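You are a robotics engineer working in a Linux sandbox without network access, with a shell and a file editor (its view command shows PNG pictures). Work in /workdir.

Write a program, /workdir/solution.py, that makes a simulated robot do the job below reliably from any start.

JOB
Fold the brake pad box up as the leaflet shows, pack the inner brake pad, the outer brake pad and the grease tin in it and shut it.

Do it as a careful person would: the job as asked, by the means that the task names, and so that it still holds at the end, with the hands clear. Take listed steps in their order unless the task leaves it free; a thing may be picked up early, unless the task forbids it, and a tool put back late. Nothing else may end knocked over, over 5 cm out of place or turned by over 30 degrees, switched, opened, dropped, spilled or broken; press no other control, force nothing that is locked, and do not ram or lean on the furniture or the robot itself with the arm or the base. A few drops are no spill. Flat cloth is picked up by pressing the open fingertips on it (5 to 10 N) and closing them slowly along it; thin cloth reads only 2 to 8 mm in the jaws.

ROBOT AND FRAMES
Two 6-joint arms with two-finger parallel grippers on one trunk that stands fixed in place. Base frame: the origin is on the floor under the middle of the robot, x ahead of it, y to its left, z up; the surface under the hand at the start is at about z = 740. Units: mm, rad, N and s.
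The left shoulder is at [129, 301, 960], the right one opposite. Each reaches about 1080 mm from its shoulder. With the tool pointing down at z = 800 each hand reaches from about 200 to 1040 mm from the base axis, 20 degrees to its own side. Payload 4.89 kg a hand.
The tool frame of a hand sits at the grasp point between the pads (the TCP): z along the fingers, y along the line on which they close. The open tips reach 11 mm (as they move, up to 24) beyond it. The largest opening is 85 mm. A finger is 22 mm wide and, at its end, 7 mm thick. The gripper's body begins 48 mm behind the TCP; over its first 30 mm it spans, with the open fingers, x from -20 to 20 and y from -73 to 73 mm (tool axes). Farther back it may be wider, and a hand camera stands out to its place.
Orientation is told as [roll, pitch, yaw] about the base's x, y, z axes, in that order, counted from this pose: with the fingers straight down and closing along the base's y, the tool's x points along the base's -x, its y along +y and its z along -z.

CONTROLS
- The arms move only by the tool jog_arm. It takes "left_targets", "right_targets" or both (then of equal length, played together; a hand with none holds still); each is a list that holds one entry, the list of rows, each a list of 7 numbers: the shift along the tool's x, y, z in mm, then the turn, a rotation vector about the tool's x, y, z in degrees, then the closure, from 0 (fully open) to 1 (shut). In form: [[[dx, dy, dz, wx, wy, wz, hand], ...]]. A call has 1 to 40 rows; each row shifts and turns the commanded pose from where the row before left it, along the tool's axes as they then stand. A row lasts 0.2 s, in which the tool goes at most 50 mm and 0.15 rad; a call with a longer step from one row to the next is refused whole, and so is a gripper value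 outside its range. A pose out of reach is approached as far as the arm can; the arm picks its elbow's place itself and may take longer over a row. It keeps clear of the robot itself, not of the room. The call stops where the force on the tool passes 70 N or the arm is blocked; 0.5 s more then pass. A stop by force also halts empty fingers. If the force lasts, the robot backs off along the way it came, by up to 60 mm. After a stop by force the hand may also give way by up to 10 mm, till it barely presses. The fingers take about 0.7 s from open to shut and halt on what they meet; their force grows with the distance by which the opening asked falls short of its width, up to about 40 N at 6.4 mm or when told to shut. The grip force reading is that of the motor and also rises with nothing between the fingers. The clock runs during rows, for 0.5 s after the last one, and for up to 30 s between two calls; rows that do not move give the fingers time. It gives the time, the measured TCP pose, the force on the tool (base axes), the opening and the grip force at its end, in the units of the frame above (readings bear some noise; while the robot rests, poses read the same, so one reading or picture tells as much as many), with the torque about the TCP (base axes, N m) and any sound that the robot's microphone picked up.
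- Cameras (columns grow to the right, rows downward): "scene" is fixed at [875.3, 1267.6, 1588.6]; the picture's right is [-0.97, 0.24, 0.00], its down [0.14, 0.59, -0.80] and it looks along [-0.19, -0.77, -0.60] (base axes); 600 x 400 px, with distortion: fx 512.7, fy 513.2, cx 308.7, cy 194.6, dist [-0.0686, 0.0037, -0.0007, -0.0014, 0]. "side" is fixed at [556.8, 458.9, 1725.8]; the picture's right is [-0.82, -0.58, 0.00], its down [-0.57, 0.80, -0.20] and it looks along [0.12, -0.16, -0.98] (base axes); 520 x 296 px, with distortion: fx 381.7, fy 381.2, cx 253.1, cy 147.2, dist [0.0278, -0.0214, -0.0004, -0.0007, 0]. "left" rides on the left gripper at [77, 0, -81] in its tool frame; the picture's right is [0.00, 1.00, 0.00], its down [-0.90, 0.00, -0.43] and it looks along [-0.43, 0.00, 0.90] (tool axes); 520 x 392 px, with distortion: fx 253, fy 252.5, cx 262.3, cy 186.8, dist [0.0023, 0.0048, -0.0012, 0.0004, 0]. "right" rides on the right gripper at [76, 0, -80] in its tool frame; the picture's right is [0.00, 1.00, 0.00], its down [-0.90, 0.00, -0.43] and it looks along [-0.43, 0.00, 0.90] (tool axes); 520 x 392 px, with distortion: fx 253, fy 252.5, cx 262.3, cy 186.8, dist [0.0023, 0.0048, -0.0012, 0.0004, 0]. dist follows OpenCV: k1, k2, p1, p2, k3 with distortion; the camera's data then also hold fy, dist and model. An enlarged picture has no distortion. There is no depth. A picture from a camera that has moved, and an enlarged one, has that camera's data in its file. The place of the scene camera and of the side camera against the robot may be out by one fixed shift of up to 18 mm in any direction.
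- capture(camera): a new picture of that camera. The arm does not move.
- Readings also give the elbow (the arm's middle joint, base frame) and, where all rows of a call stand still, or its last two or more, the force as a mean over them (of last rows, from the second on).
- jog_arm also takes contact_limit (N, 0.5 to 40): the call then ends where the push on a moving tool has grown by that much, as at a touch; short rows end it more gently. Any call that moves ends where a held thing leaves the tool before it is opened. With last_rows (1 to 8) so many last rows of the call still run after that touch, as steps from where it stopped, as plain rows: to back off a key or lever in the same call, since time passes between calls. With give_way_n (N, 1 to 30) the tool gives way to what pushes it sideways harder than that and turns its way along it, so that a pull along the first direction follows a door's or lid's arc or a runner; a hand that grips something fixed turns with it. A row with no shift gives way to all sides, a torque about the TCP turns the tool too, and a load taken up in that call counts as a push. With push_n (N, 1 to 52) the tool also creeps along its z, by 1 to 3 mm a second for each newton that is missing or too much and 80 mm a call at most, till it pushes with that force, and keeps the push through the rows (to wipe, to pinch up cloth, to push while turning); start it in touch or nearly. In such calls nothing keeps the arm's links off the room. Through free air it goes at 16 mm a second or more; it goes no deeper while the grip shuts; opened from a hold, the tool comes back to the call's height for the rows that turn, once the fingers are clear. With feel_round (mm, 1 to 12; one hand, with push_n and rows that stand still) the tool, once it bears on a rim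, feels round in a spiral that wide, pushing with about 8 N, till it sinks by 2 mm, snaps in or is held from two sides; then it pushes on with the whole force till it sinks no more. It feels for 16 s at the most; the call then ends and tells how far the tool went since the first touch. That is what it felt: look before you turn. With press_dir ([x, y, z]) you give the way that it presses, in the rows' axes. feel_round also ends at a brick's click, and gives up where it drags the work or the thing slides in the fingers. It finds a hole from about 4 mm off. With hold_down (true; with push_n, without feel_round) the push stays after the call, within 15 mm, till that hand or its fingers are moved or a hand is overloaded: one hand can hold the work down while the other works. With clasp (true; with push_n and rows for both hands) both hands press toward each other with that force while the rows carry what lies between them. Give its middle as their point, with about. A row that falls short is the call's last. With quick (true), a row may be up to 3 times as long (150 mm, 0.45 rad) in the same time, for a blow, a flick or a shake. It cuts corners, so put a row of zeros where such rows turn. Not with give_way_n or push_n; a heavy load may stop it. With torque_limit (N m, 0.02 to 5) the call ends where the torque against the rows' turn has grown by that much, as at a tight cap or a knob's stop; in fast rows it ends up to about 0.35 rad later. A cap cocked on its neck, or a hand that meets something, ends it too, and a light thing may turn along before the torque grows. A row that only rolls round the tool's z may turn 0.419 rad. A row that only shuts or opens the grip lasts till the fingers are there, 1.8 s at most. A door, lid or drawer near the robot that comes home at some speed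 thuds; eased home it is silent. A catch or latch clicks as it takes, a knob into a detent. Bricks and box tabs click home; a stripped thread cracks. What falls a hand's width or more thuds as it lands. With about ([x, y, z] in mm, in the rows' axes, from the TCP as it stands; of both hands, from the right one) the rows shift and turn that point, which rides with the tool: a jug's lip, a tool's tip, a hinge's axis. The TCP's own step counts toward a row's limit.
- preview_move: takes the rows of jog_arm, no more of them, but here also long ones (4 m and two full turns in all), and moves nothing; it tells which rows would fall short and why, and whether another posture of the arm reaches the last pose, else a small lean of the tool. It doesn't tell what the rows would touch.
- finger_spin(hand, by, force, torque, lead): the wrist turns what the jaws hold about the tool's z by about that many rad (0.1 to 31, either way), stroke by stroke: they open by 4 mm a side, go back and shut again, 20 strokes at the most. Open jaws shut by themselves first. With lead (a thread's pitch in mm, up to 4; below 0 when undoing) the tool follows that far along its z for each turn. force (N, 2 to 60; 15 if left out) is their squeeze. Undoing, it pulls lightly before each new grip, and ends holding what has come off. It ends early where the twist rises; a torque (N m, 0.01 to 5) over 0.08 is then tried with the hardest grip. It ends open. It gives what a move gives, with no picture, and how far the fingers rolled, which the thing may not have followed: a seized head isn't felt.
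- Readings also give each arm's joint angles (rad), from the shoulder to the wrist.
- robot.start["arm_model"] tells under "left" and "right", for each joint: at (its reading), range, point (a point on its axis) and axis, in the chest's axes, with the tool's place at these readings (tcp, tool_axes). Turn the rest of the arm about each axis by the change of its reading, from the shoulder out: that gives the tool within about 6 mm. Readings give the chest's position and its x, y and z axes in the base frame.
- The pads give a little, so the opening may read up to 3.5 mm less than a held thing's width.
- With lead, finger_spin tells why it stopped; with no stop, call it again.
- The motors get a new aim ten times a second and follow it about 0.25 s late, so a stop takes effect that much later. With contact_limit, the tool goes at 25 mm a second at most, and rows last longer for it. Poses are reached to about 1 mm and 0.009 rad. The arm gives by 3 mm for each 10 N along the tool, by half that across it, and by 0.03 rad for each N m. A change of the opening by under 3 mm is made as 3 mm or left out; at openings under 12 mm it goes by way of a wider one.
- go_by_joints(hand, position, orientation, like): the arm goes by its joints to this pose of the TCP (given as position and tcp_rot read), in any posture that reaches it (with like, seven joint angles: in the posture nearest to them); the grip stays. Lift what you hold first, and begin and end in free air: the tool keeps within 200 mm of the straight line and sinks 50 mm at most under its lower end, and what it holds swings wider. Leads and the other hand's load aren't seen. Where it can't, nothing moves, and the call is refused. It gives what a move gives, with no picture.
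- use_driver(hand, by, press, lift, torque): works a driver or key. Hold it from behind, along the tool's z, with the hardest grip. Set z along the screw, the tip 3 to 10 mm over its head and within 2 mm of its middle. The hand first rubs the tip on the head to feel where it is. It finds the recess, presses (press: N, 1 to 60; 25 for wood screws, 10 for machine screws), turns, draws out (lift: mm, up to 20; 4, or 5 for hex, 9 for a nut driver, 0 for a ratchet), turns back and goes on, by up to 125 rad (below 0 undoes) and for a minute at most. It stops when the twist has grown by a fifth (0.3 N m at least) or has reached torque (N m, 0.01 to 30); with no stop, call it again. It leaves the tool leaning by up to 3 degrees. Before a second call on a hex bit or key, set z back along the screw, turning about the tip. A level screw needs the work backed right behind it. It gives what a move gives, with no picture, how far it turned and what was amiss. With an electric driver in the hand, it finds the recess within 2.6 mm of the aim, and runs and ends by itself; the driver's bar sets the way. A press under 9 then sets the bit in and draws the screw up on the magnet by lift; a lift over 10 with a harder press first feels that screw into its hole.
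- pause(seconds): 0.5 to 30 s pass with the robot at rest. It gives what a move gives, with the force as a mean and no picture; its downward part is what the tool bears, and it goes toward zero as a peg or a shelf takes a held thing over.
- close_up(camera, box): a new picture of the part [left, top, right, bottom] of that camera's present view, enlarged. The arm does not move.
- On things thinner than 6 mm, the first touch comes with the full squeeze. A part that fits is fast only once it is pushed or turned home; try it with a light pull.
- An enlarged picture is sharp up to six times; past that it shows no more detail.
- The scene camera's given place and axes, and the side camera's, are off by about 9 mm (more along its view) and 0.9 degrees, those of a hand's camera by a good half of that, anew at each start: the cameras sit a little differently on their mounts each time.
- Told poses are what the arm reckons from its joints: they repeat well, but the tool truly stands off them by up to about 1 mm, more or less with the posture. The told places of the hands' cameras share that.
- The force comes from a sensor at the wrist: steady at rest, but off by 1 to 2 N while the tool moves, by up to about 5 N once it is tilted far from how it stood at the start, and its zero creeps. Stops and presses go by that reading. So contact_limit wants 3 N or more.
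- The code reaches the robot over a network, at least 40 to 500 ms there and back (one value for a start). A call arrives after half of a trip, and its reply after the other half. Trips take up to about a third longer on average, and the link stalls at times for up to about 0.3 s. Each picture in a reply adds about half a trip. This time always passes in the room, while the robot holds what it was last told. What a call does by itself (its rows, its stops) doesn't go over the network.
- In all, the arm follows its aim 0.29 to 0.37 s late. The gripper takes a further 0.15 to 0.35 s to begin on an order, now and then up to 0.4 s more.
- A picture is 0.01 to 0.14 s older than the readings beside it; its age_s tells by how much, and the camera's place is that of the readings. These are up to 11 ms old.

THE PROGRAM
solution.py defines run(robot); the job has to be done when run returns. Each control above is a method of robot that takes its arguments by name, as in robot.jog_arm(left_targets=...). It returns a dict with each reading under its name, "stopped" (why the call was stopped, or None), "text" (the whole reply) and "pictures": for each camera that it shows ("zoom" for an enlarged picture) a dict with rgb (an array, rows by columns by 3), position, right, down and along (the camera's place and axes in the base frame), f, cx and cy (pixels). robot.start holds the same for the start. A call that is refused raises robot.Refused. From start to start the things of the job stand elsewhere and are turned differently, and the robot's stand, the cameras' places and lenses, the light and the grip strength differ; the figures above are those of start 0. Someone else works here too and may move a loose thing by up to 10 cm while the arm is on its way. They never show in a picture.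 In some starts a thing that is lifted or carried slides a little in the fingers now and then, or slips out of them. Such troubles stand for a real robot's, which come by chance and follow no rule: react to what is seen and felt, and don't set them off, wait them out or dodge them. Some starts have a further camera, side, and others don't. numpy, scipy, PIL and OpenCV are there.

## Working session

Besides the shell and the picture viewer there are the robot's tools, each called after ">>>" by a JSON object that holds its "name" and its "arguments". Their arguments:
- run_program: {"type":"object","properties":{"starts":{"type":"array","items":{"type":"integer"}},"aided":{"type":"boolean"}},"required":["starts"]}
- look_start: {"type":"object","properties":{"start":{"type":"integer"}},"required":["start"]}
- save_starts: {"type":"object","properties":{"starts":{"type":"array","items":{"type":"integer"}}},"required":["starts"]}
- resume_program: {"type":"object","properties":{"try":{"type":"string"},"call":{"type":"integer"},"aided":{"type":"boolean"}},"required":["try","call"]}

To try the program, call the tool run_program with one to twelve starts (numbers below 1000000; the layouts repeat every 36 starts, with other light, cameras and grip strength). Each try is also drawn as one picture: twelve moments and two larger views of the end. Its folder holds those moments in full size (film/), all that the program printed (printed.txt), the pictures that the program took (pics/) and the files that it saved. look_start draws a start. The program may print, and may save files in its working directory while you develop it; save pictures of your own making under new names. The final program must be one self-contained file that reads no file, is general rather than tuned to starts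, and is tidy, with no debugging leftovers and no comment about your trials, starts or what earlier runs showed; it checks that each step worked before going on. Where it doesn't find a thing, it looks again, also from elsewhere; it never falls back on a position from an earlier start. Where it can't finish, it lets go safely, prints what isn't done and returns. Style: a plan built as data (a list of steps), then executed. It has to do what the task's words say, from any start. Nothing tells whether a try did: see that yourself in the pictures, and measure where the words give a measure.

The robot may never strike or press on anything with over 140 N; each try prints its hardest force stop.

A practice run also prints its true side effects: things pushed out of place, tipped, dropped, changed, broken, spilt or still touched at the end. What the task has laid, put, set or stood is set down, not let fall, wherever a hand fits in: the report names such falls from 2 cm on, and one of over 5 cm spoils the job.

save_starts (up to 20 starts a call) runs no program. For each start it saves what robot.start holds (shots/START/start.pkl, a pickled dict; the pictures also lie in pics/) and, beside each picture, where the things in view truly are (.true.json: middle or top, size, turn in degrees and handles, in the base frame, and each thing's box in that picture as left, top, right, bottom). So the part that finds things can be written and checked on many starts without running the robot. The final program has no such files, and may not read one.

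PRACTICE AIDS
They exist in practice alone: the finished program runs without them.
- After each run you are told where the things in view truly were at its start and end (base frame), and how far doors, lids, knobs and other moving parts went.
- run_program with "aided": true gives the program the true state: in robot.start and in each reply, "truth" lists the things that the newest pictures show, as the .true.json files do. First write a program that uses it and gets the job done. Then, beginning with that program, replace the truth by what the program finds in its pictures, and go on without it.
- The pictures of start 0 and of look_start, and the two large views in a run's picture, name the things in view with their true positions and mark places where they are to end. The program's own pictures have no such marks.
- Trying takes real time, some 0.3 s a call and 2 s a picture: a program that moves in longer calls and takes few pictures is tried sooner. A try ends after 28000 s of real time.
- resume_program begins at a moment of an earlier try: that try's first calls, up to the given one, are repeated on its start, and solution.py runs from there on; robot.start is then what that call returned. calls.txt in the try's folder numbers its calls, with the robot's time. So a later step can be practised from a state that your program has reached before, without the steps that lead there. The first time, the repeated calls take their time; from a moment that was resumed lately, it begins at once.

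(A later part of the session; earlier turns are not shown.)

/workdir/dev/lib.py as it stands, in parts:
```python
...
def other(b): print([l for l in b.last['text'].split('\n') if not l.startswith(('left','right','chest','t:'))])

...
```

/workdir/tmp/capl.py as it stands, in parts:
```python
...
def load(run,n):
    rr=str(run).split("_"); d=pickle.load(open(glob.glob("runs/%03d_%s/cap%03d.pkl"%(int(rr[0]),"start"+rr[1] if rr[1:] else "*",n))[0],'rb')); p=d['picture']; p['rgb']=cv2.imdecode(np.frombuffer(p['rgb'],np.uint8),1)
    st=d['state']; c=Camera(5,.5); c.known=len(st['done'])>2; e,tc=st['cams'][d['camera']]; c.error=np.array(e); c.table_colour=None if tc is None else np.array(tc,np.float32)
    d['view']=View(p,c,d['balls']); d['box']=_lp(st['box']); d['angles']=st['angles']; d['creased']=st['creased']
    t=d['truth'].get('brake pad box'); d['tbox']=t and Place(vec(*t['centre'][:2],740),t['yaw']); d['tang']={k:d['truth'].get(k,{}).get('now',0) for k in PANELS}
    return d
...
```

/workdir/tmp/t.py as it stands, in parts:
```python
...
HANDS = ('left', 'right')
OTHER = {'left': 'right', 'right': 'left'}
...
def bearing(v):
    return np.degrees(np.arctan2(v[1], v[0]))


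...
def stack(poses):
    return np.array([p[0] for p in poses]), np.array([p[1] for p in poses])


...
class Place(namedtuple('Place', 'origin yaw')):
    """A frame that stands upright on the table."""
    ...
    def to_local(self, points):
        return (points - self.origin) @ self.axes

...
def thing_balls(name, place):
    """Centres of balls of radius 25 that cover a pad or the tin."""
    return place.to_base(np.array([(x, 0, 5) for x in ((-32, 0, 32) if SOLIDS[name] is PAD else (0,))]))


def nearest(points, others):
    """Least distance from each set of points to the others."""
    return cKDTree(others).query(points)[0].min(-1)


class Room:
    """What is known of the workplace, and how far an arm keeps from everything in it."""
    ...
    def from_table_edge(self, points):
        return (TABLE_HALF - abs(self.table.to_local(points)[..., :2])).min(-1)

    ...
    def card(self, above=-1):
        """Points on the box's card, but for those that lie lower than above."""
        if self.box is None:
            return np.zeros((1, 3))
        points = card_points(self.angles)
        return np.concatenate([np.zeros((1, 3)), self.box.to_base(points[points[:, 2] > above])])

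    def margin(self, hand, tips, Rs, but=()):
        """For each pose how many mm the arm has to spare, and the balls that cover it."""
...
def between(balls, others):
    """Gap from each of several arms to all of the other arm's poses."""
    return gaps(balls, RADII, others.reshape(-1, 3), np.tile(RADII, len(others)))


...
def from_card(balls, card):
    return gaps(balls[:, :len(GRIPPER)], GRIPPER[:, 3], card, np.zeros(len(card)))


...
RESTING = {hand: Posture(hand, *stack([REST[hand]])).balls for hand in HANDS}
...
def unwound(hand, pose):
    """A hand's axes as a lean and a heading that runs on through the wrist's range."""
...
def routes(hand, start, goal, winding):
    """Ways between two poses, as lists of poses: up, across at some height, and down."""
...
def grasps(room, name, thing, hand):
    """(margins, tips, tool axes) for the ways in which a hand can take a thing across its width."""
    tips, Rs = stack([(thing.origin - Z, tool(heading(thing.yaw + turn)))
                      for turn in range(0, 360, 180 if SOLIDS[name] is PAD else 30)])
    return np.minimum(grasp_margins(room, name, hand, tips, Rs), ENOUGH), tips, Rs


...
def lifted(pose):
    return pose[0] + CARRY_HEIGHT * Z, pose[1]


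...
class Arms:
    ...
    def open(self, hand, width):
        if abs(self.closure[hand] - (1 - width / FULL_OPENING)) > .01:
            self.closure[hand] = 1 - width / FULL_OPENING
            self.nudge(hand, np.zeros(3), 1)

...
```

```bash
cd /workdir; cat src/g_job.py
```

```text
# ---------------------------------------------------------------- the job

OVERVIEWS = [{'left': (vec(x, left, 1090), tool(-X, -X, lean)), 'right': (vec(x, right, 1090), tool(-X, -X, lean))}
             for x, left, right, lean in ((480, 350, -150, 0), (560, 520, 100, 10), (560, 100, -320, 10))]
OVERDRAW = 1.2
# Where a camera best stands: on a cone of some angle about an axis of the box frame.
FROM_ABOVE, ASLANT, FROM_BEHIND, FROM_LOW = (Z, 0), (Z, 22), (vec(0, .7, 1), 0), (Z, 52)


class Job:
    def __init__(self, robot):
        self.robot, self.arms, self.room = robot, Arms(robot), Room()
        self.cameras = {name: Camera(5, .5) if name in HANDS else Camera(12, .9) for name in robot.start['pictures']}
        self.pressing, self.held = set(), {}
        self.creased, self.named, self.packed, self.done, self.tried = [], set(), [], [], []

    # ------------------------------------------------------------ getting about

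    def route(self, hand, pose, winding=False):
        """A free way to the pose, or None; the other hand makes way if it has nothing to do."""
        arms, other = self.arms, OTHER[hand]

        def leg(start, goal):
            return plan_route(self.room, hand, start, goal, arms.posture(other).balls[0], self.held.get(hand), winding)

        def plan():
            direct = leg(arms.aim[hand], pose)
            if direct or hand in self.held:
                return direct
            legs = leg(arms.aim[hand], REST[hand]), leg(REST[hand], pose)
            return legs[0] + legs[1] if all(legs) else None
        arms.aim[hand] = arms.pose(hand)
        near = between(Posture(hand, *stack([pose])).balls, arms.posture(other).balls)[0] < 30
        poses = None if near and self.is_idle(other) else plan()
        if poses is None and self.is_idle(other):
            self.part(other)
            poses = plan()
        return poses

    def follow(self, hand, poses):
        if poses is None:
            raise Trouble(f'the {hand} arm has no free way')
        if hand not in self.held:
            self.arms.closure[hand] = 1.
        self.arms.play({hand: poses})

    def travel(self, hand, pose):
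        self.follow(hand, self.route(hand, pose) or self.route(hand, pose, winding=True))

    def part(self, hand):
        """Send a hand to its rest; where the arms bar each other's way, they first edge apart."""
        arms, room = self.arms, self.room
        for mover in 3 * (hand, OTHER[hand]):
            if self.is_idle(hand) and self.is_idle(mover):
                arms.aim[mover], other = arms.pose(mover), arms.posture(OTHER[mover]).balls[0]
                poses = (plan_route(room, mover, arms.aim[mover], REST[mover], other)
                         or side_step(room, mover, arms.aim[mover], other))
                if poses:
                    self.follow(mover, poses)

    def is_idle(self, hand):
        return hand not in self.pressing and hand not in self.held and not self.is_resting(hand)

    def is_resting(self, hand):
        return np.linalg.norm(self.arms.pose(hand)[0] - REST[hand][0]) < 20

    def rest(self, hand):
        if not self.is_resting(hand):
            self.travel(hand, REST[hand])

    def approach(self, hand, pose, above=45, width=0):
        """Come down on a pose from above, stopping at any touch on the way."""
        if self.is_idle(OTHER[hand]):
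            self.part(OTHER[hand])
        self.travel(hand, (pose[0] + above * Z, pose[1]))
        self.arms.open(hand, width)
        self.arms.true_up(hand)
        self.arms.go(hand, (*pose, 8), limit=6)

    def press_on(self, hand, pose, force):
        """Set a hand's fingertips down at the pose and bear on what is there."""
        self.approach(hand, (pose[0] + 6 * Z, pose[1]), above=50)
        self.pressing.add(hand)
        self.arms.nudge(hand, -8 * Z, 2)
        self.arms.settle(hand, -force * Z, Z)
        if self.arms.push(hand)[2] > -force / 2 or abs(self.arms.pose(hand)[0][2] - pose[0][2]) > 6:
            raise Trouble(f'the {hand} hand came down at the wrong height')

    def lift_off(self, hand):
        if -self.arms.push(hand)[2] > 12:
            self.arms.settle(hand, -4 * Z, rounds=1)
        self.arms.go(hand, *[(self.arms.aim[hand][0] + up * Z, self.arms.aim[hand][1], step)
                             for up, step in ((8, 4), (60, 20))])
        self.pressing.discard(hand)

    def slide(self, contacts, places, force):
        """Draw something through the places with fingertips that bear on it."""
        def tips(place):
            return {hand: resting_on(place.to_base(spot), R) for hand, (spot, R) in contacts.items()}
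        for hand in HANDS:
            if hand not in contacts:
                self.rest(hand)
        for hand, pose in tips(places[0]).items():
            self.press_on(hand, pose, force)
        for i in range(0, len(places) - 1, 2):
            start, end = tips(places[i]), tips(places[min(i + 2, len(places) - 1)])
            rows = int(max(np.linalg.norm(end[hand][0] - start[hand][0]) for hand in contacts) / 6) + 1
            self.arms.play({hand: [(self.arms.aim[hand][0] + (end[hand][0] - start[hand][0]) * (k + 1) / rows, R)
                                   for k in range(rows)] for hand, (_, R) in contacts.items()})
            for hand in contacts:
                if np.hypot(*self.arms.push(hand)[:2]) > force + 4:
                    raise Trouble('the slide met something')
                self.arms.settle(hand, -force * Z, Z, rounds=1)
        for hand in contacts:
            self.lift_off(hand)

    # ------------------------------------------------------------ looking

    def capture(self, camera):
        picture = self.robot.capture(camera=camera)['pictures'][camera]
        return View(picture, self.cameras[camera], [self.arms.posture(hand).balls[0] for hand in HANDS])

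    def go_look(self, hands, points, distance, cost=None, others=None):
        """Take one of these hands to where it sees the points well; gives that hand."""
        middle, ways = points.mean(0), []
        for hand in hands:
            def price(eyes, Rs):
                return angle_to(Rs, self.arms.pose(hand)[1]) / 20 + (cost(eyes, Rs) if cost else slant(eyes - middle, Z) / 2)
            idle = len(hands) > 1 and self.is_idle(OTHER[hand])
            other = RESTING[OTHER[hand]] if idle else self.arms.posture(OTHER[hand]).balls
            balls = other if others is None else np.concatenate([other, others])
            ways += [(*way, hand) for way in viewpoints(self.room, hand, points, balls, distance, price)]
        for _, pose, hand in sorted(ways, key=lambda way: -way[0]):
            if len(hands) > 1 and self.is_idle(OTHER[hand]):
                self.rest(OTHER[hand])
            poses = self.route(hand, pose)
            if poses:
                self.follow(hand, poses)
                return hand
        raise Trouble('no hand can get a view')

    def box_points(self):
        return self.room.card()[1::7]

    def see_box(self, view, guesses=(), unsure=(), least=.75):
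        """Update the box's place and the unsure creases from a view; gives how far it has moved."""
        room = self.room
        found = sight_box(view, room.box, [room.angles, *guesses], self.creased, unsure)
        if found.share < least:
            raise Trouble("the box isn't seen where it should be")
        moved = np.linalg.norm(found.place.to_base(RIMS['floor']) - room.box.to_base(RIMS['floor']), axis=-1).max()
        room.box = found.place
        room.angles.update({name: found.angles[name] for name in unsure})
        return moved

    def look_at_box(self, hands=HANDS, guesses=(), unsure=(), sight=FROM_ABOVE):
        """Find the box with a hand's camera, from other sides and from farther off if need be."""
        box, (axis, slope), eyes_before = self.room.box, sight, []
        for distance, least in ((340, .85), (380, .85), (430, .75), (480, .6)):
            def cost(eyes, Rs):
                return abs(slant(eyes - box.origin, box.axes @ axis) - slope) / 2 + sum(
                    np.maximum(200 - np.linalg.norm(eyes - eye, axis=1), 0) / 5 for eye in eyes_before)
            view = self.capture(self.go_look(hands, self.box_points(), distance, cost))
            try:
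                return self.see_box(view, guesses, unsure, least)
            except Trouble:
                eyes_before.append(view.position)
        raise Trouble("the box isn't found")

    def survey(self):
        """Find the blank, the table, the leaflet and the three things."""
        for poses in [{}] + OVERVIEWS:
            for hand, pose in poses.items():
                self.travel(hand, pose)
            if self.take_in({name: self.capture(name) for name in self.cameras}):
                return
        raise Trouble("the blank, the table, the leaflet and the parts aren't all seen")

    def take_in(self, views):
        room, near = self.room, [views[hand] for hand in HANDS]
        fixed = [view for name, view in views.items() if name not in HANDS]
        rough, score = max((find_blank([view]) for view in views.values()), key=lambda match: match[1])
        box = max((sight_box(view, rough, [FLAT]) for view in near), key=lambda sighting: sighting.share)
        if score < .6 or box.share < .6:
            return False
        for view in fixed:
            view.camera.error = np.zeros(6)
            apparent = sight_box(view, box.place, [FLAT]).place
            view.camera.error[:3] = (box.place.origin - apparent.origin) @ view.told_axes
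            fit_outline([view] + near, box.place, FLAT, cameras=[view.camera])
        table, table_score = find_table([views['scene']] + near, box.place)
        leaflet, leaflet_score = find_leaflet(views['scene'], table)
        if table_score < .3 or leaflet_score < .1:
            return False
        room.box, room.table, room.leaflet = box.place, table, leaflet
        for solid, names in ((PAD, (INNER, OUTER)), (TIN, (GREASE,))):
            places = []
            for view in [views['scene']] + list(views.values()):
                for place in self.spot(view, solid, table.origin, 500):
                    if all(np.linalg.norm(place.origin - known.origin) > 42 for known in places):
                        places.append(place)
            room.things.update(zip(names, places))
        return len(room.things) == len(SOLIDS)

    def spot(self, view, solid, middle, half):
        """Places on the table or in the box at which the view shows such a thing, but for packed ones."""
        room = self.room
        ignored = [room.leaflet.to_base(LEAFLET_CORNERS)]
        berths = [room.box.to_base(BERTHS[name][0]) for name in self.packed]
        return [place for place in spot_things(view, solid, middle * (1, 1, 0) + TABLE_Z * Z, half, ignored)
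                if room.from_table_edge(place.origin) > 10
                and all(np.linalg.norm(place.origin - berth) > 25 for berth in berths)]

    def look_at_thing(self, name):
        """Find a thing exactly, near where it was or else wherever a camera shows one."""
        room, solid = self.room, SOLIDS[name]

        def leads():
            yield room.things[name].origin, 220
            if solid is PAD and name not in self.named:
                yield room.things[name].origin, 220
            yield room.things[name].origin, 380
            for camera in self.cameras.keys() - set(HANDS):
                for hand in HANDS:
                    self.rest(hand)
                for place in self.spot(self.capture(camera), solid, room.table.origin, 500):
                    yield place.origin, 260
            for x in (0, -280, 280):
                yield room.table.to_base(x * X), 450
        for middle, distance in leads():
            around = middle + raised([distance * .3 * heading(t)[:2] for t in range(0, 360, 45)], 0)
            hand = self.go_look(HANDS, around, distance)
            view = self.capture(hand)
            places = self.spot(view, solid, middle, int(.8 * distance))
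            for place in sorted(places, key=lambda place: np.linalg.norm(place.origin - middle)):
                in_box = (abs(room.box.to_local(place.origin)[:2]) < (91, 74)).all()
                place, score = sight_thing(view, solid, Place(place.origin + in_box * CARD * Z, place.yaw))
                if score > .55 and (solid is TIN or self.name_pad(hand, view, place) == name):
                    room.things[name] = place
                    return
        raise Trouble(f"the {name} isn't found")

    def name_pad(self, hand, view, place):
        """Read a pad's label in a close-up and note its place under that name."""
        uv = view.project(np.concatenate(placed(PAD, place)))
        box = np.clip([*(uv.min(0) - 6), *(uv.max(0) + 6)], 0, np.tile(view.seen.shape[::-1], 2))
        zoom = self.robot.close_up(camera=hand, box=[int(k) for k in box])['pictures']['zoom']
        name, lead = read_label(View(zoom, self.cameras[hand], []), place)
        things, other = self.room.things, OUTER if name == INNER else INNER
        if lead < .04 or name in self.packed:
            return None
        if other in things and not self.named and (np.linalg.norm(things[other].origin - place.origin)
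                                                   < np.linalg.norm(things[name].origin - place.origin)):
            things[other] = things[name]
        things[name], self.named = place, {INNER, OUTER}
        return name

    def calibrate(self):
        """Learn how the hands' cameras sit, from views of the flat blank from several sides."""
        room, views = self.room, []
        for hand in HANDS:
            self.rest(OTHER[hand])
            before = []

            def cost(eyes, Rs):
                return slant(eyes - room.box.origin, Z) / 4 - np.min([
                    np.minimum(angle_to(Rs, R), 150) / 4 + np.minimum(np.linalg.norm(eyes - eye, axis=1), 250) / 12
                    for eye, R in before] or [0], axis=0)
            for _ in range(3):
                views.append(self.capture(self.go_look([hand], self.box_points(), 340, cost)))
                before.append((views[-1].position, self.arms.pose(hand)[1]))
        self.see_box(views[-1])
        cameras = [self.cameras[hand] for hand in HANDS]
        found = fit_outline(views, room.box, FLAT, cameras=cameras, reaches=(18, 12, 5, 3))
        if found.share < .85:
            for camera in cameras:
                camera.error = np.zeros(6)
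            raise Trouble("the views of the blank don't agree")
        for camera in cameras:
            camera.known = True
        room.box = found.place

    # ------------------------------------------------------------ making room

    def choosers(self):
        """The ways to do each of the steps that are still to come."""
        angles, choosers = dict(self.room.angles), [Shutter()]
        for step in PLAN:
            if step.fold and step.name not in self.done:
                choosers.append(Chooser(step.fold, angles))
< truncated lines 293-321 >
...ey go farther than the box is to."""
        room, start, end = self.room, places[0], places[-1]
        beyond = start.moved(*(OVERDRAW * (end.origin - start.origin))[:2], OVERDRAW * (end.yaw - start.yaw))
        drawn = way_of_box(start, beyond)[turning]
        self.slide(box_presses(room, drawn, turning, self.packed), drawn, 30 if self.packed else 15)
        room.box = end
        self.look_at_box()

    def clear_away(self, name, keep_off):
        """Set a thing down off these points, unless it turns out to lie elsewhere."""
        was = self.room.things[name].origin
        self.look_at_thing(name)
        if np.linalg.norm(self.room.things[name].origin - was) < 30:
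            self.draw_near(name)
            hand, grasp, pose = clearing(self.room, name, keep_off)
            self.pick_up(name, hand, grasp)
            self.set_down(hand, pose)

    def draw_near(self, name):
        """Slide a thing that can't be grasped where it lies."""
        for _ in range(4):
            if best_grasp(self.room, name, self.room.things[name]) > 4:
                return
            contacts, places = thing_slide(self.room, name)
            self.slide(contacts, places, 9 if SOLIDS[name] is PAD else 6)
            self.room.things[name] = places[-1]
            self.look_at_thing(name)
        raise Trouble(f'the {name} stays out of reach')

    # ------------------------------------------------------------ folding

    def perform(self, hand, actions, shift=0):
        """Carry out a fold's actions while the other hand holds the box.

        shift is how far from its seen place the card was felt to be; it is given back.
        """
        arms, box = self.arms, self.room.box
        give = arms.posture(hand).compliance()

        def path(moves):
            return [(box.to_base(tip) + shift + give @ box.axes @ push, box.axes @ R, step) for tip, R, step, push in moves]
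        for kind, group in itertools.groupby(actions, type):
            action, *more = group
            if kind is Move:
                arms.go(hand, *path([action] + more))
            elif kind is Sweep:
                arms.go(hand, *path(action.moves), limit=12)
            elif kind is Lift:
                shift = self.lift_edge(hand, action)
            elif kind is Shove:
                self.shove(hand, action.end, shift)
            elif kind is Seat:
                for _ in range(3):
                    self.perform(hand, action.moves, shift)
                    if arms.clicks >= 2:
                        break
            elif kind is Dwell:
                arms.wait(action.seconds)
            elif kind is Brace:
                arms.settle(OTHER[hand], box.axes @ action.push)
            elif kind is Feel:
                along = None if action.along is None else box.axes @ action.along
                shift = shift + arms.settle(hand, box.axes @ action.push, along)
                if np.linalg.norm(shift) > 10:
                    raise Trouble("the finger doesn't meet the card where it should")
            elif kind is Press:
                arms.settle(hand, box.axes @ action.push, Z)
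                arms.wait(action.seconds)
                if not action.low < box.to_local(arms.pose(hand)[0])[2] < action.high:
                    raise Trouble("the fold doesn't go home")
        return shift

    def lift_edge(self, hand, lift):
        """Gives how far from its seen place the edge was felt."""
        arms, box = self.arms, self.room.box
        out, touch = box.axes @ lift.out, box.to_base(moves_of(lift.moves)[-1].tip)
        for _ in range(4):
            shift = self.perform(hand, lift.moves)
            felt = (arms.pose(hand)[0] - touch) @ out * out
            self.perform(hand, lift.rise, shift)
            if -arms.push(hand) @ out > lift.hold:
                self.perform(hand, lift.rest, shift)
                return felt
            arms.nudge(hand, 22 * out, 8)
        raise Trouble('the edge keeps slipping off the finger')

    def shove(self, hand, end, shift):
        """The finger lifts a little as it pushes, so that the tabs ride over the floor."""
        arms, box = self.arms, self.room.box
        give, arms.clicks = arms.posture(hand).compliance(), 0
        for _ in range(16):
            _, back, up = arms.push(hand) @ box.axes
            if box.to_local(arms.pose(hand)[0] - shift)[1] < end:
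                if back > -4:
                    raise Trouble('the inner wall has slipped from the finger')
                return
            if back < -32:
                break
            arms.nudge(hand, -2.5 * box.axes[:, 1] + give @ Z * np.clip(-.15 * back - up, -4, 6), 1.5)
        raise Trouble('the inner wall jams')

    def choose(self, chooser, wanted=4):
        """The best way to do a step here; the box is moved first if none has the wanted margin."""
        room = self.room
        if min(chooser.best(room, room.box)[0], on_table(room, room.box, [chooser])) < wanted:
            self.make_room()
        way = chooser.best(room, room.box, tried=self.tried)
        if way[0] < 0:
            raise Trouble('the hands have no room for this step')
        return way[1:]

    def crease(self, step):
        room = self.room
        hand, actions, hold = self.choose(Chooser(step.fold, room.angles))
        holder = OTHER[hand]
        self.tried.append((hand, tuple(actions[0].R[:, 0])))
        self.press_on(holder, room.box.pose(hold), 15)
        if self.look_at_box([hand]) > 12:
            raise Trouble('the box has been moved')
        self.creased += [name for name in step.leaves if name not in self.creased]
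        self.approach(hand, room.box.pose(actions[0][:2]))
        self.pressing.add(hand)
        self.perform(hand, actions[1:])
        self.pressing.discard(hand)
        before, room.angles = room.angles, {**room.angles, **step.leaves}
        self.rest(hand)
        self.lift_off(holder)
        self.look_at_box([holder], [before], step.wanted, step.sight)

    # ------------------------------------------------------------ packing and shutting

    def pick_up(self, name, hand, grasp):
        arms = self.arms
        self.rest(OTHER[hand])
        self.approach(hand, grasp, width=GRASP_OPENING)
        arms.open(hand, 0)
        if not 40 < arms.opening(hand) < 50:
            arms.open(hand, GRASP_OPENING)
            raise Trouble(f"the {name} isn't in the jaws")
        self.held[hand] = name
        arms.nudge(hand, (CARRY_HEIGHT + 30 * (grasp[0][2] > TABLE_Z)) * Z, 8)

    def check_grip(self, hand):
        if not 40 < self.arms.opening(hand) < 50:
            raise Trouble(f'the {self.held[hand]} has left the jaws')

    def let_down(self, hand, tip, R):
        """Lower what a hand holds till it stands with its foot at the tip's height, and let go."""
        arms = self.arms
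        arms.true_up(hand)
        self.check_grip(hand)
        arms.probe(hand, tip - 2 * Z, R, 5)
        if arms.pose(hand)[0][2] > tip[2] + 13:
            raise Trouble(f'the {self.held[hand]} meets something on its way down')
        self.check_grip(hand)
        arms.open(hand, arms.opening(hand) + 7)
        self.room.things[self.held.pop(hand)] = Place(tip + Z, bearing(R[:, 0]))
        arms.nudge(hand, 70 * Z, 12)

    def set_down(self, hand, pose):
        self.travel(hand, lifted(pose))
        self.let_down(hand, *pose)

    def pack(self, name):
        room, arms = self.room, self.arms
        self.look_at_thing(name)
        self.draw_near(name)
        hand, grasp, doorstep, berth = packing(room, name)
        self.pick_up(name, hand, grasp)
        self.travel(hand, lifted(doorstep))
        stops = [room.box.to_local(doorstep[0]) + 80 * Z, berth[0] + 80 * Z, berth[0]]
        crossing = Posture(hand, *room.box.pose(stack([(tip, berth[1]) for tip in stops]))).balls
        watcher = self.go_look([OTHER[hand]], self.box_points(), 340, others=crossing)
        if self.see_box(self.capture(watcher)) > 15:
            raise Trouble('the box has been moved')
        self.check_grip(hand)
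        (tip, _), (low, R) = arms.pose(hand), room.box.pose(berth)
        arms.go(hand, *[(over * (1, 1, 0) + (TABLE_Z + CROSS_HEIGHT) * Z, R, step) for over, step in ((tip, 12), (low, 25))])
        self.let_down(hand, low - Z, R)
        arms.go(hand, (tip + 45 * Z, R, 25))
        place, score = sight_thing(self.capture(watcher), SOLIDS[name], Place(low, bearing(R[:, 0])))
        if score < .4:
            raise Trouble(f"the {name} isn't seen in its place in the box")
        del room.things[name]
        self.packed.append(name)

    def shut(self):
        room, arms = self.room, self.arms
        self.look_at_box()
        swinger, = self.choose(Shutter(), 0)
        tucker = OTHER[swinger]
        self.rest(swinger)
        self.approach(tucker, room.box.pose(FLAP_WAIT[:2]))
        self.pressing.add(tucker)
        self.approach(swinger, room.box.pose(LID_WAIT[:2]), above=20)
        self.pressing.add(swinger)
        if self.see_box(self.capture(tucker)) > 10:
            raise Trouble('the box has been moved')

        def path(moves):
            return [room.box.pose(move[:3]) for move in moves]
        arms.go(tucker, *path(BACKSTOP))
        arms.go(swinger, *path(LID_SWING), limit=10)
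        arms.go(tucker, *path(FLAP_REACH))
        arms.play({swinger: [move[:2] for move in path(LID_TUCK)], tucker: [move[:2] for move in path(FLAP_TUCK)]}, 20)
        arms.go(tucker, *path([flap_finger(-130, 70)]))
        arms.go(swinger, *path(LID_PRESS), limit=8)
        arms.wait(6)
        self.lift_off(swinger)
        self.pressing.clear()
        before, room.angles = room.angles, {**room.angles, **SHUT}
        self.look_at_box(guesses=[before], unsure=SHUT, sight=FROM_LOW)
        if room.angles['back wall'] + room.angles['lid'] < 174:
            raise Trouble('the lid stands ajar')

    # ------------------------------------------------------------ trouble

    def back_off(self):
        """Take the load off both hands and draw them up out of the work."""
        arms = self.arms
        self.pressing.clear()
        for hand in sorted(HANDS, key=lambda hand: np.linalg.norm(arms.push(hand))):
            tip, R = arms.pose(hand)
            if hand in self.held and not 40 < arms.opening(hand) < 50:
                self.room.things[self.held.pop(hand)] = Place(tip * (1, 1, 0) + TABLE_Z * Z, bearing(R[:, 0]))
            if tip[2] < TABLE_Z + 80:
                with contextlib.suppress(Trouble):
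                    arms.go(hand, (tip, R, 4), (tip + (TABLE_Z + 85 - tip[2]) * Z, R, 12))

    def let_go(self):
        """Get out of the work, and set down on the table what is held."""
        self.back_off()
        for hand, name in list(self.held.items()):
            ways = parkings(self.room, name, hand, self.arms.pose(hand), self.room.card())
            pose = next((pose for _, pose in ways if self.route(hand, lifted(pose))), None)
            if pose is None:
                raise Trouble(f'there is no free place for the {name}')
            self.set_down(hand, pose)

    def recover(self, step):
        """Get clear, and see how the box now lies and how far the step's creases have come."""
        self.let_go()
        if self.room.table is not None:
            unsure = [name for name in {**step.leaves, **step.wanted} if name in self.creased]
            self.look_at_box(HANDS, [{**self.room.angles, **step.leaves}], unsure, step.sight)

    def leave(self):
        self.let_go()
        for hand in HANDS:
            self.rest(hand)


# ---------------------------------------------------------------- the plan

Step = namedtuple('Step', 'name do wanted fold leaves sight', defaults=({}, None, {}, FROM_ABOVE))
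SHUT = {'back wall': 88, 'lid': 92, 'flap': 85}


def folding(name, fold_, leaves, wanted, sight=ASLANT):
    """A step that makes a fold, the angles that it should leave, and the ranges that count as done."""
    step = Step(name, lambda job: job.crease(step), wanted, fold_, leaves, sight)
    return step


def side_up(s):
    side = SIDE_NAME[s]
    return folding(f'fold up the {side}side', side_fold(s),
                   {side + 'side': 95, side + 'front ear': -44, side + 'back ear': -44}, {side + 'side': (84, 112)})


def ears_in(s):
    side = SIDE_NAME[s]
    return folding(f'fold in the {side}ears', ear_fold(s), {side + 'side': 92, side + 'front ear': 87, side + 'back ear': 87},
                   {side + 'side': (82, 105), side + 'front ear': (65, 125), side + 'back ear': (65, 125)})


def wing_in(s):
    wing = SIDE_NAME[s] + 'wing'
    return folding(f"fold the lid's {wing}", wing_fold(s), {wing: 96}, {wing: (92, 110)})


def pack_step(name):
    return Step(f'pack the {name}', lambda job: job.pack(name))


PLAN = [
    Step('find the blank and the parts', Job.survey),
    Step('slide the blank within reach', Job.make_room),
    Step("learn how the hands' cameras sit", Job.calibrate),
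    side_up(-1), side_up(1), ears_in(-1), ears_in(1),
    folding('fold up the front wall and roll it over the ears', front_fold(),
            {'front wall': 90, 'wall top': 90, 'inner wall': 90}, {'front wall': (82, 100)}),
    wing_in(-1), wing_in(1),
    folding("fold the lid's flap", flap_fold(), {'flap': 60}, {'flap': (44, 80)}, FROM_BEHIND),
    folding('crease the lid', lid_lift(), {'lid': 18}, {'lid': (11, 45)}, FROM_BEHIND),
    folding('raise the back wall', back_fold(), {'back wall': 33, 'lid': 20}, {'back wall': (20, 70)}, FROM_BEHIND),
    Step('make sure of room for shutting', lambda job: job.choose(Shutter(), 10)),
    pack_step(INNER), pack_step(OUTER), pack_step(GREASE),
    Step('shut the lid and tuck in its flap', Job.shut, {'back wall': (80, 100), 'lid': (83, 105)},
         leaves=SHUT, sight=FROM_LOW),
]
ATTEMPTS = 8


def carry_out(job, step):
    """Try a step till it is seen to have worked; gives what went wrong last, or None."""
    job.tried.clear()
    troubled = False
    for _ in range(ATTEMPTS):
        try:
            if troubled:
                job.recover(step)
            troubled = False
            step.do(job)
            amiss = [name for name, (low, high) in step.wanted.items() if not low <= job.room.angles[name] <= high]
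            if not amiss:
                return None
            reason = ', '.join(f'the {name} stands at {job.room.angles[name]:.0f} degrees' for name in amiss)
        except (Trouble, job.robot.Refused) as trouble:
            reason, troubled = str(trouble), True
        print(f'{step.name}: {reason}')
    return reason


def run(robot):
    job = Job(robot)
    for step in PLAN:
        if carry_out(job, step):
            print('Not done:', '; '.join(left.name for left in PLAN if left.name not in job.done))
            break
        job.done.append(step.name)
    else:
        print('The box is folded, packed and shut.')
    with contextlib.suppress(Trouble, robot.Refused):
        job.leave()
```

```bash
cd /workdir; cat tmp/dry.py; cat tmp/two.sh; cat src/f_arms.py
```

```text
import pickle,sys,time,traceback
sys.path.insert(0,'tmp'); from lay import L
np.set_printoptions(suppress=True,precision=0)
S={**pickle.load(open('tmp/scene0.pkl','rb')),**pickle.load(open('tmp/scene1.pkl','rb'))}
class Fake:
    class Refused(Exception): pass
    def __init__(s,st):
        s.start=st; s.r=dict(st,stopped=None,text=''); s.t=0; s.calls=0
        s.p={h:(np.array(st[h+'_position']),Rotation.from_euler('xyz',st[h+'_tcp_rot']).as_matrix()@TOOL_DOWN) for h in HANDS}
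    def jog_arm(s,contact_limit=None,**kw):
        s.calls+=1; s.t+=.8
        for k,rows in kw.items():
            h=k[:-8]; p,R=s.p[h]; assert len(rows[0])<=40
            for r in rows[0]:
                r=np.array(r); assert np.linalg.norm(r[:3])<=50 and np.linalg.norm(r[3:6])<8.59,r
                p,R=p+R@r[:3],R@spin(r[3:6]); s.t+=max(.2,np.linalg.norm(r[:3])/25*bool(contact_limit))/len(kw)
            s.p[h]=p,R; s.r[h+'_position']=list(p); s.r[h+'_tcp_rot']=Rotation.from_matrix(R@TOOL_DOWN).as_euler('xyz')
            s.r[h+'_grip_width']=max(45,85.2*(1-r[6]))
        return s.r
    def pause(s,seconds): s.t+=seconds; return s.r
class V:
    def __init__(s,p): s.position=p
class Dry(Job):
    def capture(s,h): s.pics+=1; t,R=s.arms.pose(h); return V(t+R@CAMERA_AT)
    def see_box(s,v,g=(),u=(),l=0): return 0
    def lift_edge(s,h,l): s.perform(h,l.moves+l.rise+l.rest); return 0
    def shove(s,h,e,sh): s.arms.clicks=2
    def survey(s):
        b,tb,_,lf=S[s.n]; s.room.box,s.room.table,s.room.leaflet=Place(*b),Place(*tb),Place(*lf)
        for n in SOLIDS: s.room.things[n]=Place(vec(*L[s.n][n]['centre'][:2],740),L[s.n][n]['yaw'])
    def look_at_thing(s,name):
        m=s.room.things[name].origin; s.pics+=2; s.go_look(HANDS,m+raised([66*heading(t)[:2] for t in range(0,360,45)],0),220)
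    def press_on(s,hand,pose,force):
        s.approach(hand,(pose[0]+6*Z,pose[1]),above=50); s.pressing.add(hand); s.arms.nudge(hand,-6*Z,4)
    def follow(s,hand,poses):
        if poses and hand in s.held: s.log.append(f"^{max(p[0][2] for p in poses)-740:.0f}/{len(poses)}")
        if poses and hand in s.held and max(p[0][2] for p in poses)>790:
            global KO; KO=np.array([p[0] for p in poses]); draw(s); pickle.dump((s.room.__dict__,hand,s.arms.aim[hand],poses[-1],s.arms.posture(OTHER[hand]).balls[0],s.held[hand]),open(f'tmp/hi{s.n}.pkl','wb'))
        Job.follow(s,hand,poses)
    def slide(s,c,places,f):
        s.log.append(f"{'box' if f>=15 else 'pad' if f==9 else 'tin'}{''.join(h[0] for h in c)}:{np.linalg.norm(places[-1].origin-places[0].origin):.0f}/{places[-1].yaw-places[0].yaw:.0f}"); Job.slide(s,c,places,f)
Arms.settle=lambda *a,**k: np.zeros(3)
Press=lambda *a: Dwell(a[3])
fit_outline=lambda views,place,angles,**k: Sighting(place,angles,1)
sight_thing=lambda v,s,p:(p,1)
ims=[]; ts=clearing; KO=np.zeros((1,3))
def clearing(room,name,keep_off):
    global KO; KO=keep_off; w=ts(room,name,keep_off); j.log.append(f'{name[0]}>{w[0][0]}{np.linalg.norm(w[1][0]-w[2][0]):.0f}'); return w
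def draw(j):
    r=j.room; im=np.full((450,450,3),255,'u1'); px=lambda P:np.stack([(P[...,0]-150)/2.6,450-(P[...,1]+500)/2.6],-1).round().astype('i4')
    for p in px(KO): cv2.circle(im,tuple(map(int,p)),3,(0,0,255))
    cv2.polylines(im,[px(r.table.to_base(raised(TABLE_HALF*np.array([(-1,-1),(1,-1),(1,1),(-1,1)]),0))),px(r.leaflet.to_base(LEAFLET_CORNERS[[0,2,5,3]]))],True,(255,0,0))
    for p in px(r.card()): cv2.circle(im,tuple(map(int,p)),1,(0,100,200))
    for p in px(r.loose()): cv2.circle(im,tuple(map(int,p)),9,0)
    cv2.putText(im,str(j.n),(5,20),0,.6,0); ims.append(im); cv2.imwrite('tmp/a.png',np.hstack(ims))
for n in ([int(a) for a in sys.argv[2:]] or range(int(sys.argv[1]),36,2)):
    r=Fake(pickle.load(open(f'shots/{n}/start.pkl','rb'))); j=Dry(r); j.n=n; j.log=[]; j.pics=0; t0=time.time()
    for step in PLAN:
        j.tried.clear()
        if step.fold: j.room.box=j.room.box.moved(1.6,0)
        try: j.survey() if step is PLAN[0] else step.do(j)
        except Trouble as e:
            j.log.append(f'FAIL {step.name}: {e} @{[f.name for f in traceback.extract_tb(e.__traceback__)][1:]}'); draw(j); break
        j.done.append(step.name)
        if step is PLAN[1]: j.log.append(f"at {j.room.box.origin[:2]} {j.room.box.yaw:.0f} m{min(c.best(j.room,j.room.box)[0] for c in j.choosers()):.0f}")
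    print(n,*j.log,f'| {r.t:.0f}s {r.calls}c {j.pics}p cpu {time.time()-t0:.0f}',flush=True)
#!/bin/bash
cd /workdir; cat src/[a-$2]_*.py tmp/$1.py > tmp/t.py; export OMP_NUM_THREADS=1; (python tmp/t.py 0 > tmp/o0.txt 2>&1 & python tmp/t.py 1 > tmp/o1.txt 2>&1; wait); grep -hv '^[0-9]' tmp/o0.txt tmp/o1.txt; grep -h '^[0-9]' tmp/o0.txt tmp/o1.txt | sort -s -n -k1,1


# ---------------------------------------------------------------- moving the arms

def steps_to(start, moves):
    """Poses, one for each row, that lead through (tip, R, step) on straight lines."""
    poses, (p, R) = [], start
    for q, Q, step in moves:
        turn = turn_of(Q @ R.T)
        n = int(np.ceil(max(np.linalg.norm(q - p) / step, np.linalg.norm(turn) / ROW_TURN, 1) - 1e-6))
        poses += [(p + (q - p) * k, spin(turn * k) @ R) for k in np.arange(1, n + 1) / n]
        p, R = q, Q
    return poses


class Arms:
    """The two arms: what they were last told, what they read, and the rows that move them."""

    def __init__(self, robot):
        self.robot, self.reading = robot, robot.start
        self.aim = {hand: self.pose(hand) for hand in HANDS}
        self.closure = {hand: np.clip(1 - self.opening(hand) / FULL_OPENING, 0, 1) for hand in HANDS}
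        self.zero = {hand: np.zeros(3) for hand in HANDS}
        self.clicks = 0

    def note(self, reading):
        self.reading = reading
        self.clicks += reading['text'].count('click')

    def pose(self, hand):
        R = Rotation.from_euler('xyz', self.reading[hand + '_tcp_rot']).as_matrix() @ TOOL_DOWN
        return self.reading[hand + '_position'] + TIP * R[:, 2], R

    def opening(self, hand):
        return self.reading[hand + '_grip_width']

    def push(self, hand):
        """The force that the hand puts on what it touches."""
        return self.zero[hand] - self.reading[hand + '_contact_force']

    def posture(self, hand):
        return Posture(hand, *stack([self.pose(hand)]))

    def rows(self, hand, poses):
        rows, (tip, R) = [], self.aim[hand]
        for to, Q in poses:
            shift = (to - TIP * Q[:, 2] - tip + TIP * R[:, 2]) @ R
            rows.append([float(k) for k in (*shift, *turn_of(R.T @ Q), self.closure[hand])])
            tip, R = to, Q
        return rows

    def play(self, paths, limit=None):
        """Run the hands through their poses together; a touch harder than limit is trouble."""
        count = max(len(path) for path in paths.values())
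        for i in range(0, count, 40):
            parts = {hand: (path + path[-1:] * count)[i:min(i + 40, count)] for hand, path in paths.items()}
            targets = {hand + '_targets': [self.rows(hand, part)] for hand, part in parts.items()}
            self.note(self.robot.jog_arm(**targets, **({'contact_limit': limit} if limit else {})))
            self.aim.update({hand: part[-1] for hand, part in parts.items()})
            astray = any(np.linalg.norm(self.pose(hand)[0] - self.aim[hand][0])
                         > 12 + .7 * np.linalg.norm(self.push(hand)) for hand in parts)
            if self.reading['stopped'] or astray:
                self.aim = {hand: self.pose(hand) for hand in HANDS}
                raise Trouble(self.reading['stopped'] or 'an arm fell short of its aim')

    def go(self, hand, *moves, limit=None):
        self.play({hand: steps_to(self.aim[hand], moves)}, limit)

    def probe(self, hand, tip, R, limit):
        """Go slowly to a pose, or to the first touch on the way."""
        try:
            self.go(hand, (tip, R, 2.5), limit=limit)
        except Trouble:
            self.wait(.5)

    def nudge(self, hand, shift, step, limit=None):
        self.go(hand, (self.aim[hand][0] + shift, self.aim[hand][1], step), limit=limit)

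    def open(self, hand, width):
        if abs(self.closure[hand] - (1 - width / FULL_OPENING)) > .01:
            self.closure[hand] = 1 - width / FULL_OPENING
            self.nudge(hand, np.zeros(3), 1)

    def wait(self, seconds):
        self.note(self.robot.pause(seconds=seconds))

    def true_up(self, hand):
        """In free air: take out what the moves so far left over, and zero the force."""
        wanted, self.aim[hand] = self.aim[hand], self.pose(hand)
        self.play({hand: steps_to(self.aim[hand], [(*wanted, 10)]) + [wanted] * 2})
        self.zero[hand] = np.array(self.reading[hand + '_contact_force'], float)

    def settle(self, hand, push, along=None, rounds=3):
        """Creep till the hand pushes so, in all directions or along one; gives the shift of its aim."""
        start = self.aim[hand][0]
        for _ in range(rounds):
            give, missing = self.posture(hand).compliance(), push - self.push(hand)
            if along is not None:
                give, missing = along @ give @ along * np.eye(3), missing @ along * along
            if np.linalg.norm(missing) < 1 + np.linalg.norm(push) / 25:
                break
            self.nudge(hand, give @ missing, 4)
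        return self.aim[hand][0] - start
```

```bash
cd /workdir; sed -n 286,325p src/g_job.py; cat src/[a-g]_*.py tmp/dry.py > tmp/t.py; time python tmp/t.py 0 3
```

```text
    def choosers(self):
        """The ways to do each of the steps that are still to come."""
        angles, choosers = dict(self.room.angles), [Shutter()]
        for step in PLAN:
            if step.fold and step.name not in self.done:
                choosers.append(Chooser(step.fold, angles))
                angles.update(step.leaves)
        return choosers

    def make_room(self):
        """Slide the box to where both hands reach all that is left to do, and clear the table around it."""
        room, choosers, slides = self.room, self.choosers(), 0
        for _ in range(14):
            goal = work_place(room, choosers, 2 + 2 * slides, [0] if self.packed else range(-45, 46, 15))
            slid, turned = way_of_box(room.box, goal)
            card = card_points(room.angles)
            swept = np.concatenate([place.to_base(card[card[:, 2] < 25][::2]) for place in slid + turned])
            fingers = goal.to_base(footing(choosers))
            shift, turn = np.linalg.norm(goal.origin - room.box.origin), abs(wrap(goal.yaw - room.box.yaw))
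            in_way = [name for name, thing in room.things.items()
                      if nearest(thing_balls(name, thing), fingers) < 43
                      or nearest(thing_balls(name, thing), swept) < (35 if shift or turn else 20)]
            if in_way:
                name = max(in_way, key=lambda name: best_grasp(room, name, room.things[name]))
                self.clear_away(name, np.concatenate([points + radius * heading(t) for t in range(0, 360, 60)
                                                      for points, radius in ((swept[::2], 25), (fingers, 34))]))
            elif shift or turn:
                self.slide_box(*((slid[:8], False) if shift > 30 or not turn else (turned, True)))
                slides += shift < 175
            else:
                return
        raise Trouble("the box doesn't get to its place")

    def slide_box(self, places, turning):
        """The fingers creep on the card as they draw it, so they go farther than the box is to."""
        room, start, end = self.room, places[0], places[-1]
        beyond = start.moved(*(OVERDRAW * (end.origin - start.origin))[:2], OVERDRAW * (end.yaw - start.yaw))
        drawn = way_of_box(start, beyond)[turning]
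        self.slide(box_presses(room, drawn, turning, self.packed), drawn, 30 if self.packed else 15)
3 boxl:34/0 at [696.  14.] 339 m21 padl:95/0 ^70/26 padr:54/0 FAIL pack the outer brake pad: no hand can carry the outer brake pad to where it should go @['<lambda>', 'pack', 'packing', 'best_carry'] | 835s 237c 37p cpu 31
real	0m31.757s
user	0m30.369s
sys	0m1.508s
```

View /workdir/tmp/a.png

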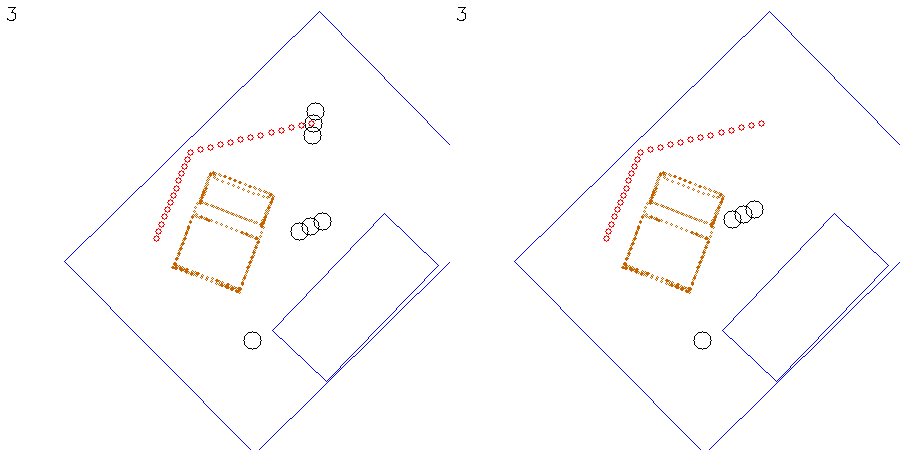

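```bash
cd /workdir; cat > tmp/dbg3.py <<'EOF'
_bc=best_carry
def best_carry(room,name,ways):
    try: return _bc(room,name,ways)
    except Trouble:
        pickle.dump((room.__dict__,name,ways),open('tmp/fail3.pkl','wb')); raise
EOF
python - <<'EOF'
s=open('/workdir/tmp/dry.py').read()
i=s.index("for n in ([int")
open('/workdir/tmp/dry_d.py','w').write(s[:i]+open('/workdir/tmp/dbg3.py').read()+s[i:])
EOF
cat src/[a-g]_*.py tmp/dry_d.py > tmp/t.py; python tmp/t.py 0 3
cat > tmp/q.py <<'EOF'
import pickle
np.set_printoptions(suppress=True,precision=0,linewidth=200)
d,name,ways=pickle.load(open('tmp/fail3.pkl','rb')); room=Room(); room.__dict__.update(d)
print(len(ways), room.box.origin, room.box.yaw, room.things[name].origin, room.things[name].yaw, room.box.to_local(room.things[name].origin))
for h in HANDS: print(h, grasps(room,name,room.things[name],h)[0])
for w,h,g,goal,b in sorted(ways,key=lambda w:-w[0]):
    print(round(w,1),h,g[0],round(bearing(g[1][:,0])),room.box.to_local(goal[0]),round(bearing(goal[1][:,0])),unwound(h,g)[3].round(),unwound(h,goal)[3].round())
EOF
cat src/[a-g]_*.py tmp/q.py > tmp/t2.py; python tmp/t2.py
```

```text
3 boxl:34/0 at [696.  14.] 339 m21 padl:95/0 ^70/26 padr:54/0 FAIL pack the outer brake pad: no hand can carry the outer brake pad to where it should go @['<lambda>', 'pack', 'packing', 'best_carry', 'best_carry'] | 835s 237c 37p cpu 29
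12 [712.  14. 740.] 339.4337646044561 [912. 113. 740.] -155.0 [153. 163.   0.]
left [21. 23.]
right [-177. -177.]
14.3 left [912. 113. 739.] 25 [   0. -160.    0.] 69 25.0 69.0
14.2 left [912. 113. 739.] 25 [-160.  -20.    0.] 69 25.0 69.0
13.1 left [912. 113. 739.] 25 [-160. -110.    0.] 69 25.0 69.0
12.2 left [912. 113. 739.] -155 [   0. -160.    0.] -111 205.0 249.0
12.1 left [912. 113. 739.] -155 [-160.  -20.    0.] -111 205.0 249.0
12.0 left [912. 113. 739.] 25 [   0. -160.    0.] -111 25.0 249.0
11.9 left [912. 113. 739.] 25 [-160.  -20.    0.] -111 25.0 249.0
11.1 left [912. 113. 739.] -155 [-160. -110.    0.] -111 205.0 249.0
10.8 left [912. 113. 739.] 25 [-160. -110.    0.] -111 25.0 249.0
10.0 left [912. 113. 739.] -155 [   0. -160.    0.] 69 205.0 69.0
9.9 left [912. 113. 739.] -155 [-160.  -20.    0.] 69 205.0 69.0
8.8 left [912. 113. 739.] -155 [-160. -110.    0.] 69 205.0 69.0
```

```bash
cd /workdir; cat > tmp/q.py <<'EOF'
import pickle
np.set_printoptions(suppress=True,precision=0,linewidth=220)
d,name,ways=pickle.load(open('tmp/fail3.pkl','rb')); room=Room(); room.__dict__.update(d)
w,hand,g,goal,b=sorted(ways,key=lambda w:-w[0])[1]
start,goal=lifted(g),lifted(goal); other=RESTING[OTHER[hand]][0]; card=room.card(6); carried=name
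def margins(poses, between_them=(1 / 3, 2 / 3)):
        tips, Rs = stack(poses)
        spare, balls = room.margin(hand, tips, Rs, [carried])
        before = np.concatenate([balls[:1], balls[:-1]])
        free = 2 * np.min([from_card(balls + k * (before - balls), card) for k in (0, *between_them)], 0)
        load = np.array([thing_balls(carried, Place(tip + 12 * Z, bearing(R[:, 0]))) for tip, R in poses])
        return np.array([spare, free - 36, between(balls, other[None]) - 10,
                         2 * nearest(load, card) - 70, room.from_table_edge(tips) - 25])
print(margins([start,goal],()).T); print(room.angles)
R=list(routes(hand,start,goal,False))
for i in (16,24,32):
    p=[start]+R[i]; print(room.box.to_local(stack(p)[0]).T); print(margins(p))
EOF
cat src/[a-g]_*.py tmp/q.py > tmp/t2.py; python tmp/t2.py
```

```text
[[ 26.  -4. 426.  20. 305.]
 [ 78.  63. 352.  70.  98.]]
{'floor': 0.0, 'front wall': 90, 'wall top': 90, 'inner wall': 90, 'back wall': 33, 'lid': 20, 'flap': 60, 'left side': 92, 'left front ear': 87, 'left back ear': 87, 'left wing': 96, 'right side': 92, 'right front ear': 87, 'right back ear': 87, 'right wing': 96}
[[ 153.  148.  143.  137.  100.   63.   26.  -11.  -48.  -86. -123. -160. -160. -160. -160.]
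 [ 163.  163.  163.  163.  140.  117.   95.   72.   49.   26.    3.  -20.  -20.  -20.  -20.]
 [  29.   63.   96.  130.  130.  130.  130.  130.  130.  130.  130.  130.   97.   63.   30.]]
[[ 26.  28.  28.  25.  78.  78.  78.  78.  78.  78.  78.  78.  78.  78.  78.]
 [ -4. -10.   7.  30. -20. -24.  36.  96. 108. 127. 136. 155. 129.  92.  63.]
 [426. 427. 428. 429. 429. 417. 409. 407. 386. 364. 346. 332. 336. 343. 352.]
 [ 20.   8.   5.   1. -24. -41.  33.  92.  85.  93. 141. 178. 127.  87.  70.]
 [305. 300. 296. 291. 267. 243. 219. 195. 171. 147. 123.  98.  98.  98.  98.]]
[[ 153.  146.  138.  131.  124.  116.   82.   47.   13.  -22.  -56.  -91. -125. -160. -160. -160. -160. -160.]
 [ 163.  163.  163.  163.  163.  163.  140.  117.   94.   71.   49.   26.    3.  -20.  -20.  -20.  -20.  -20.]
 [  29.   65.  101.  138.  174.  210.  210.  210.  210.  210.  210.  210.  210.  210.  165.  120.   75.   30.]]
[[ 26.  32.  35.  34.  30.  22.  78.  78.  78.  78.  78.  78.  78.  78.  78.  78.  78.  78.]
 [ -4. -11.   4.  32.  41.  67.  80.  85. 117. 155. 195. 220. 257. 307. 240. 164. 103.  63.]
 [426. 428. 429. 430. 431. 432. 425. 416. 413. 410. 386. 365. 348. 333. 331. 333. 340. 352.]
 [ 20.   5.  -5.  -2.  47.  86.  76.  70.  96. 128. 164. 192. 235. 295. 239. 162.  99.  70.]
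 [305. 298. 292. 285. 279. 272. 250. 229. 207. 185. 164. 142. 120.  98.  98.  98.  98.  98.]]
[[ 153.  142.  131.  121.  110.   99.   89.   58.   26.   -5.  -36.  -67.  -98. -129. -160. -160. -160. -160. -160. -160. -160.]
 [ 163.  163.  163.  163.  163.  163.  163.  140.  117.   94.   71.   48.   26.    3.  -20.  -20.  -20.  -20.  -20.  -20.  -20.]
 [  29.   72.  116.  160.  203.  246.  290.  290.  290.  290.  290.  290.  290.  290.  290.  247.  203.  160.  117.   73.   30.]]
[[ 26.  37.  42.  43.  39.  30.  16.  72.  78.  78.  78.  78.  78.  78.  78.  78.  78.  78.  78.  78.  78.]
 [ -4. -13.   4.  27.  48.  95. 164. 216. 226. 245. 268. 296. 328. 369. 409. 386. 309. 231. 159. 101.  63.]
 [426. 428. 430. 432. 433. 433. 433. 423. 418. 419. 402. 387. 375. 352. 326. 330. 333. 331. 334. 341. 352.]
 [ 20.   2. -16.  21.  71. 139. 217. 213. 219. 233. 251. 275. 307. 352. 398. 337. 287. 230. 157.  97.  70.]
 [305. 295. 285. 276. 266. 257. 247. 228. 210. 191. 173. 154. 136. 117.  98.  98.  98.  98.  98.  98.  98.]]
```

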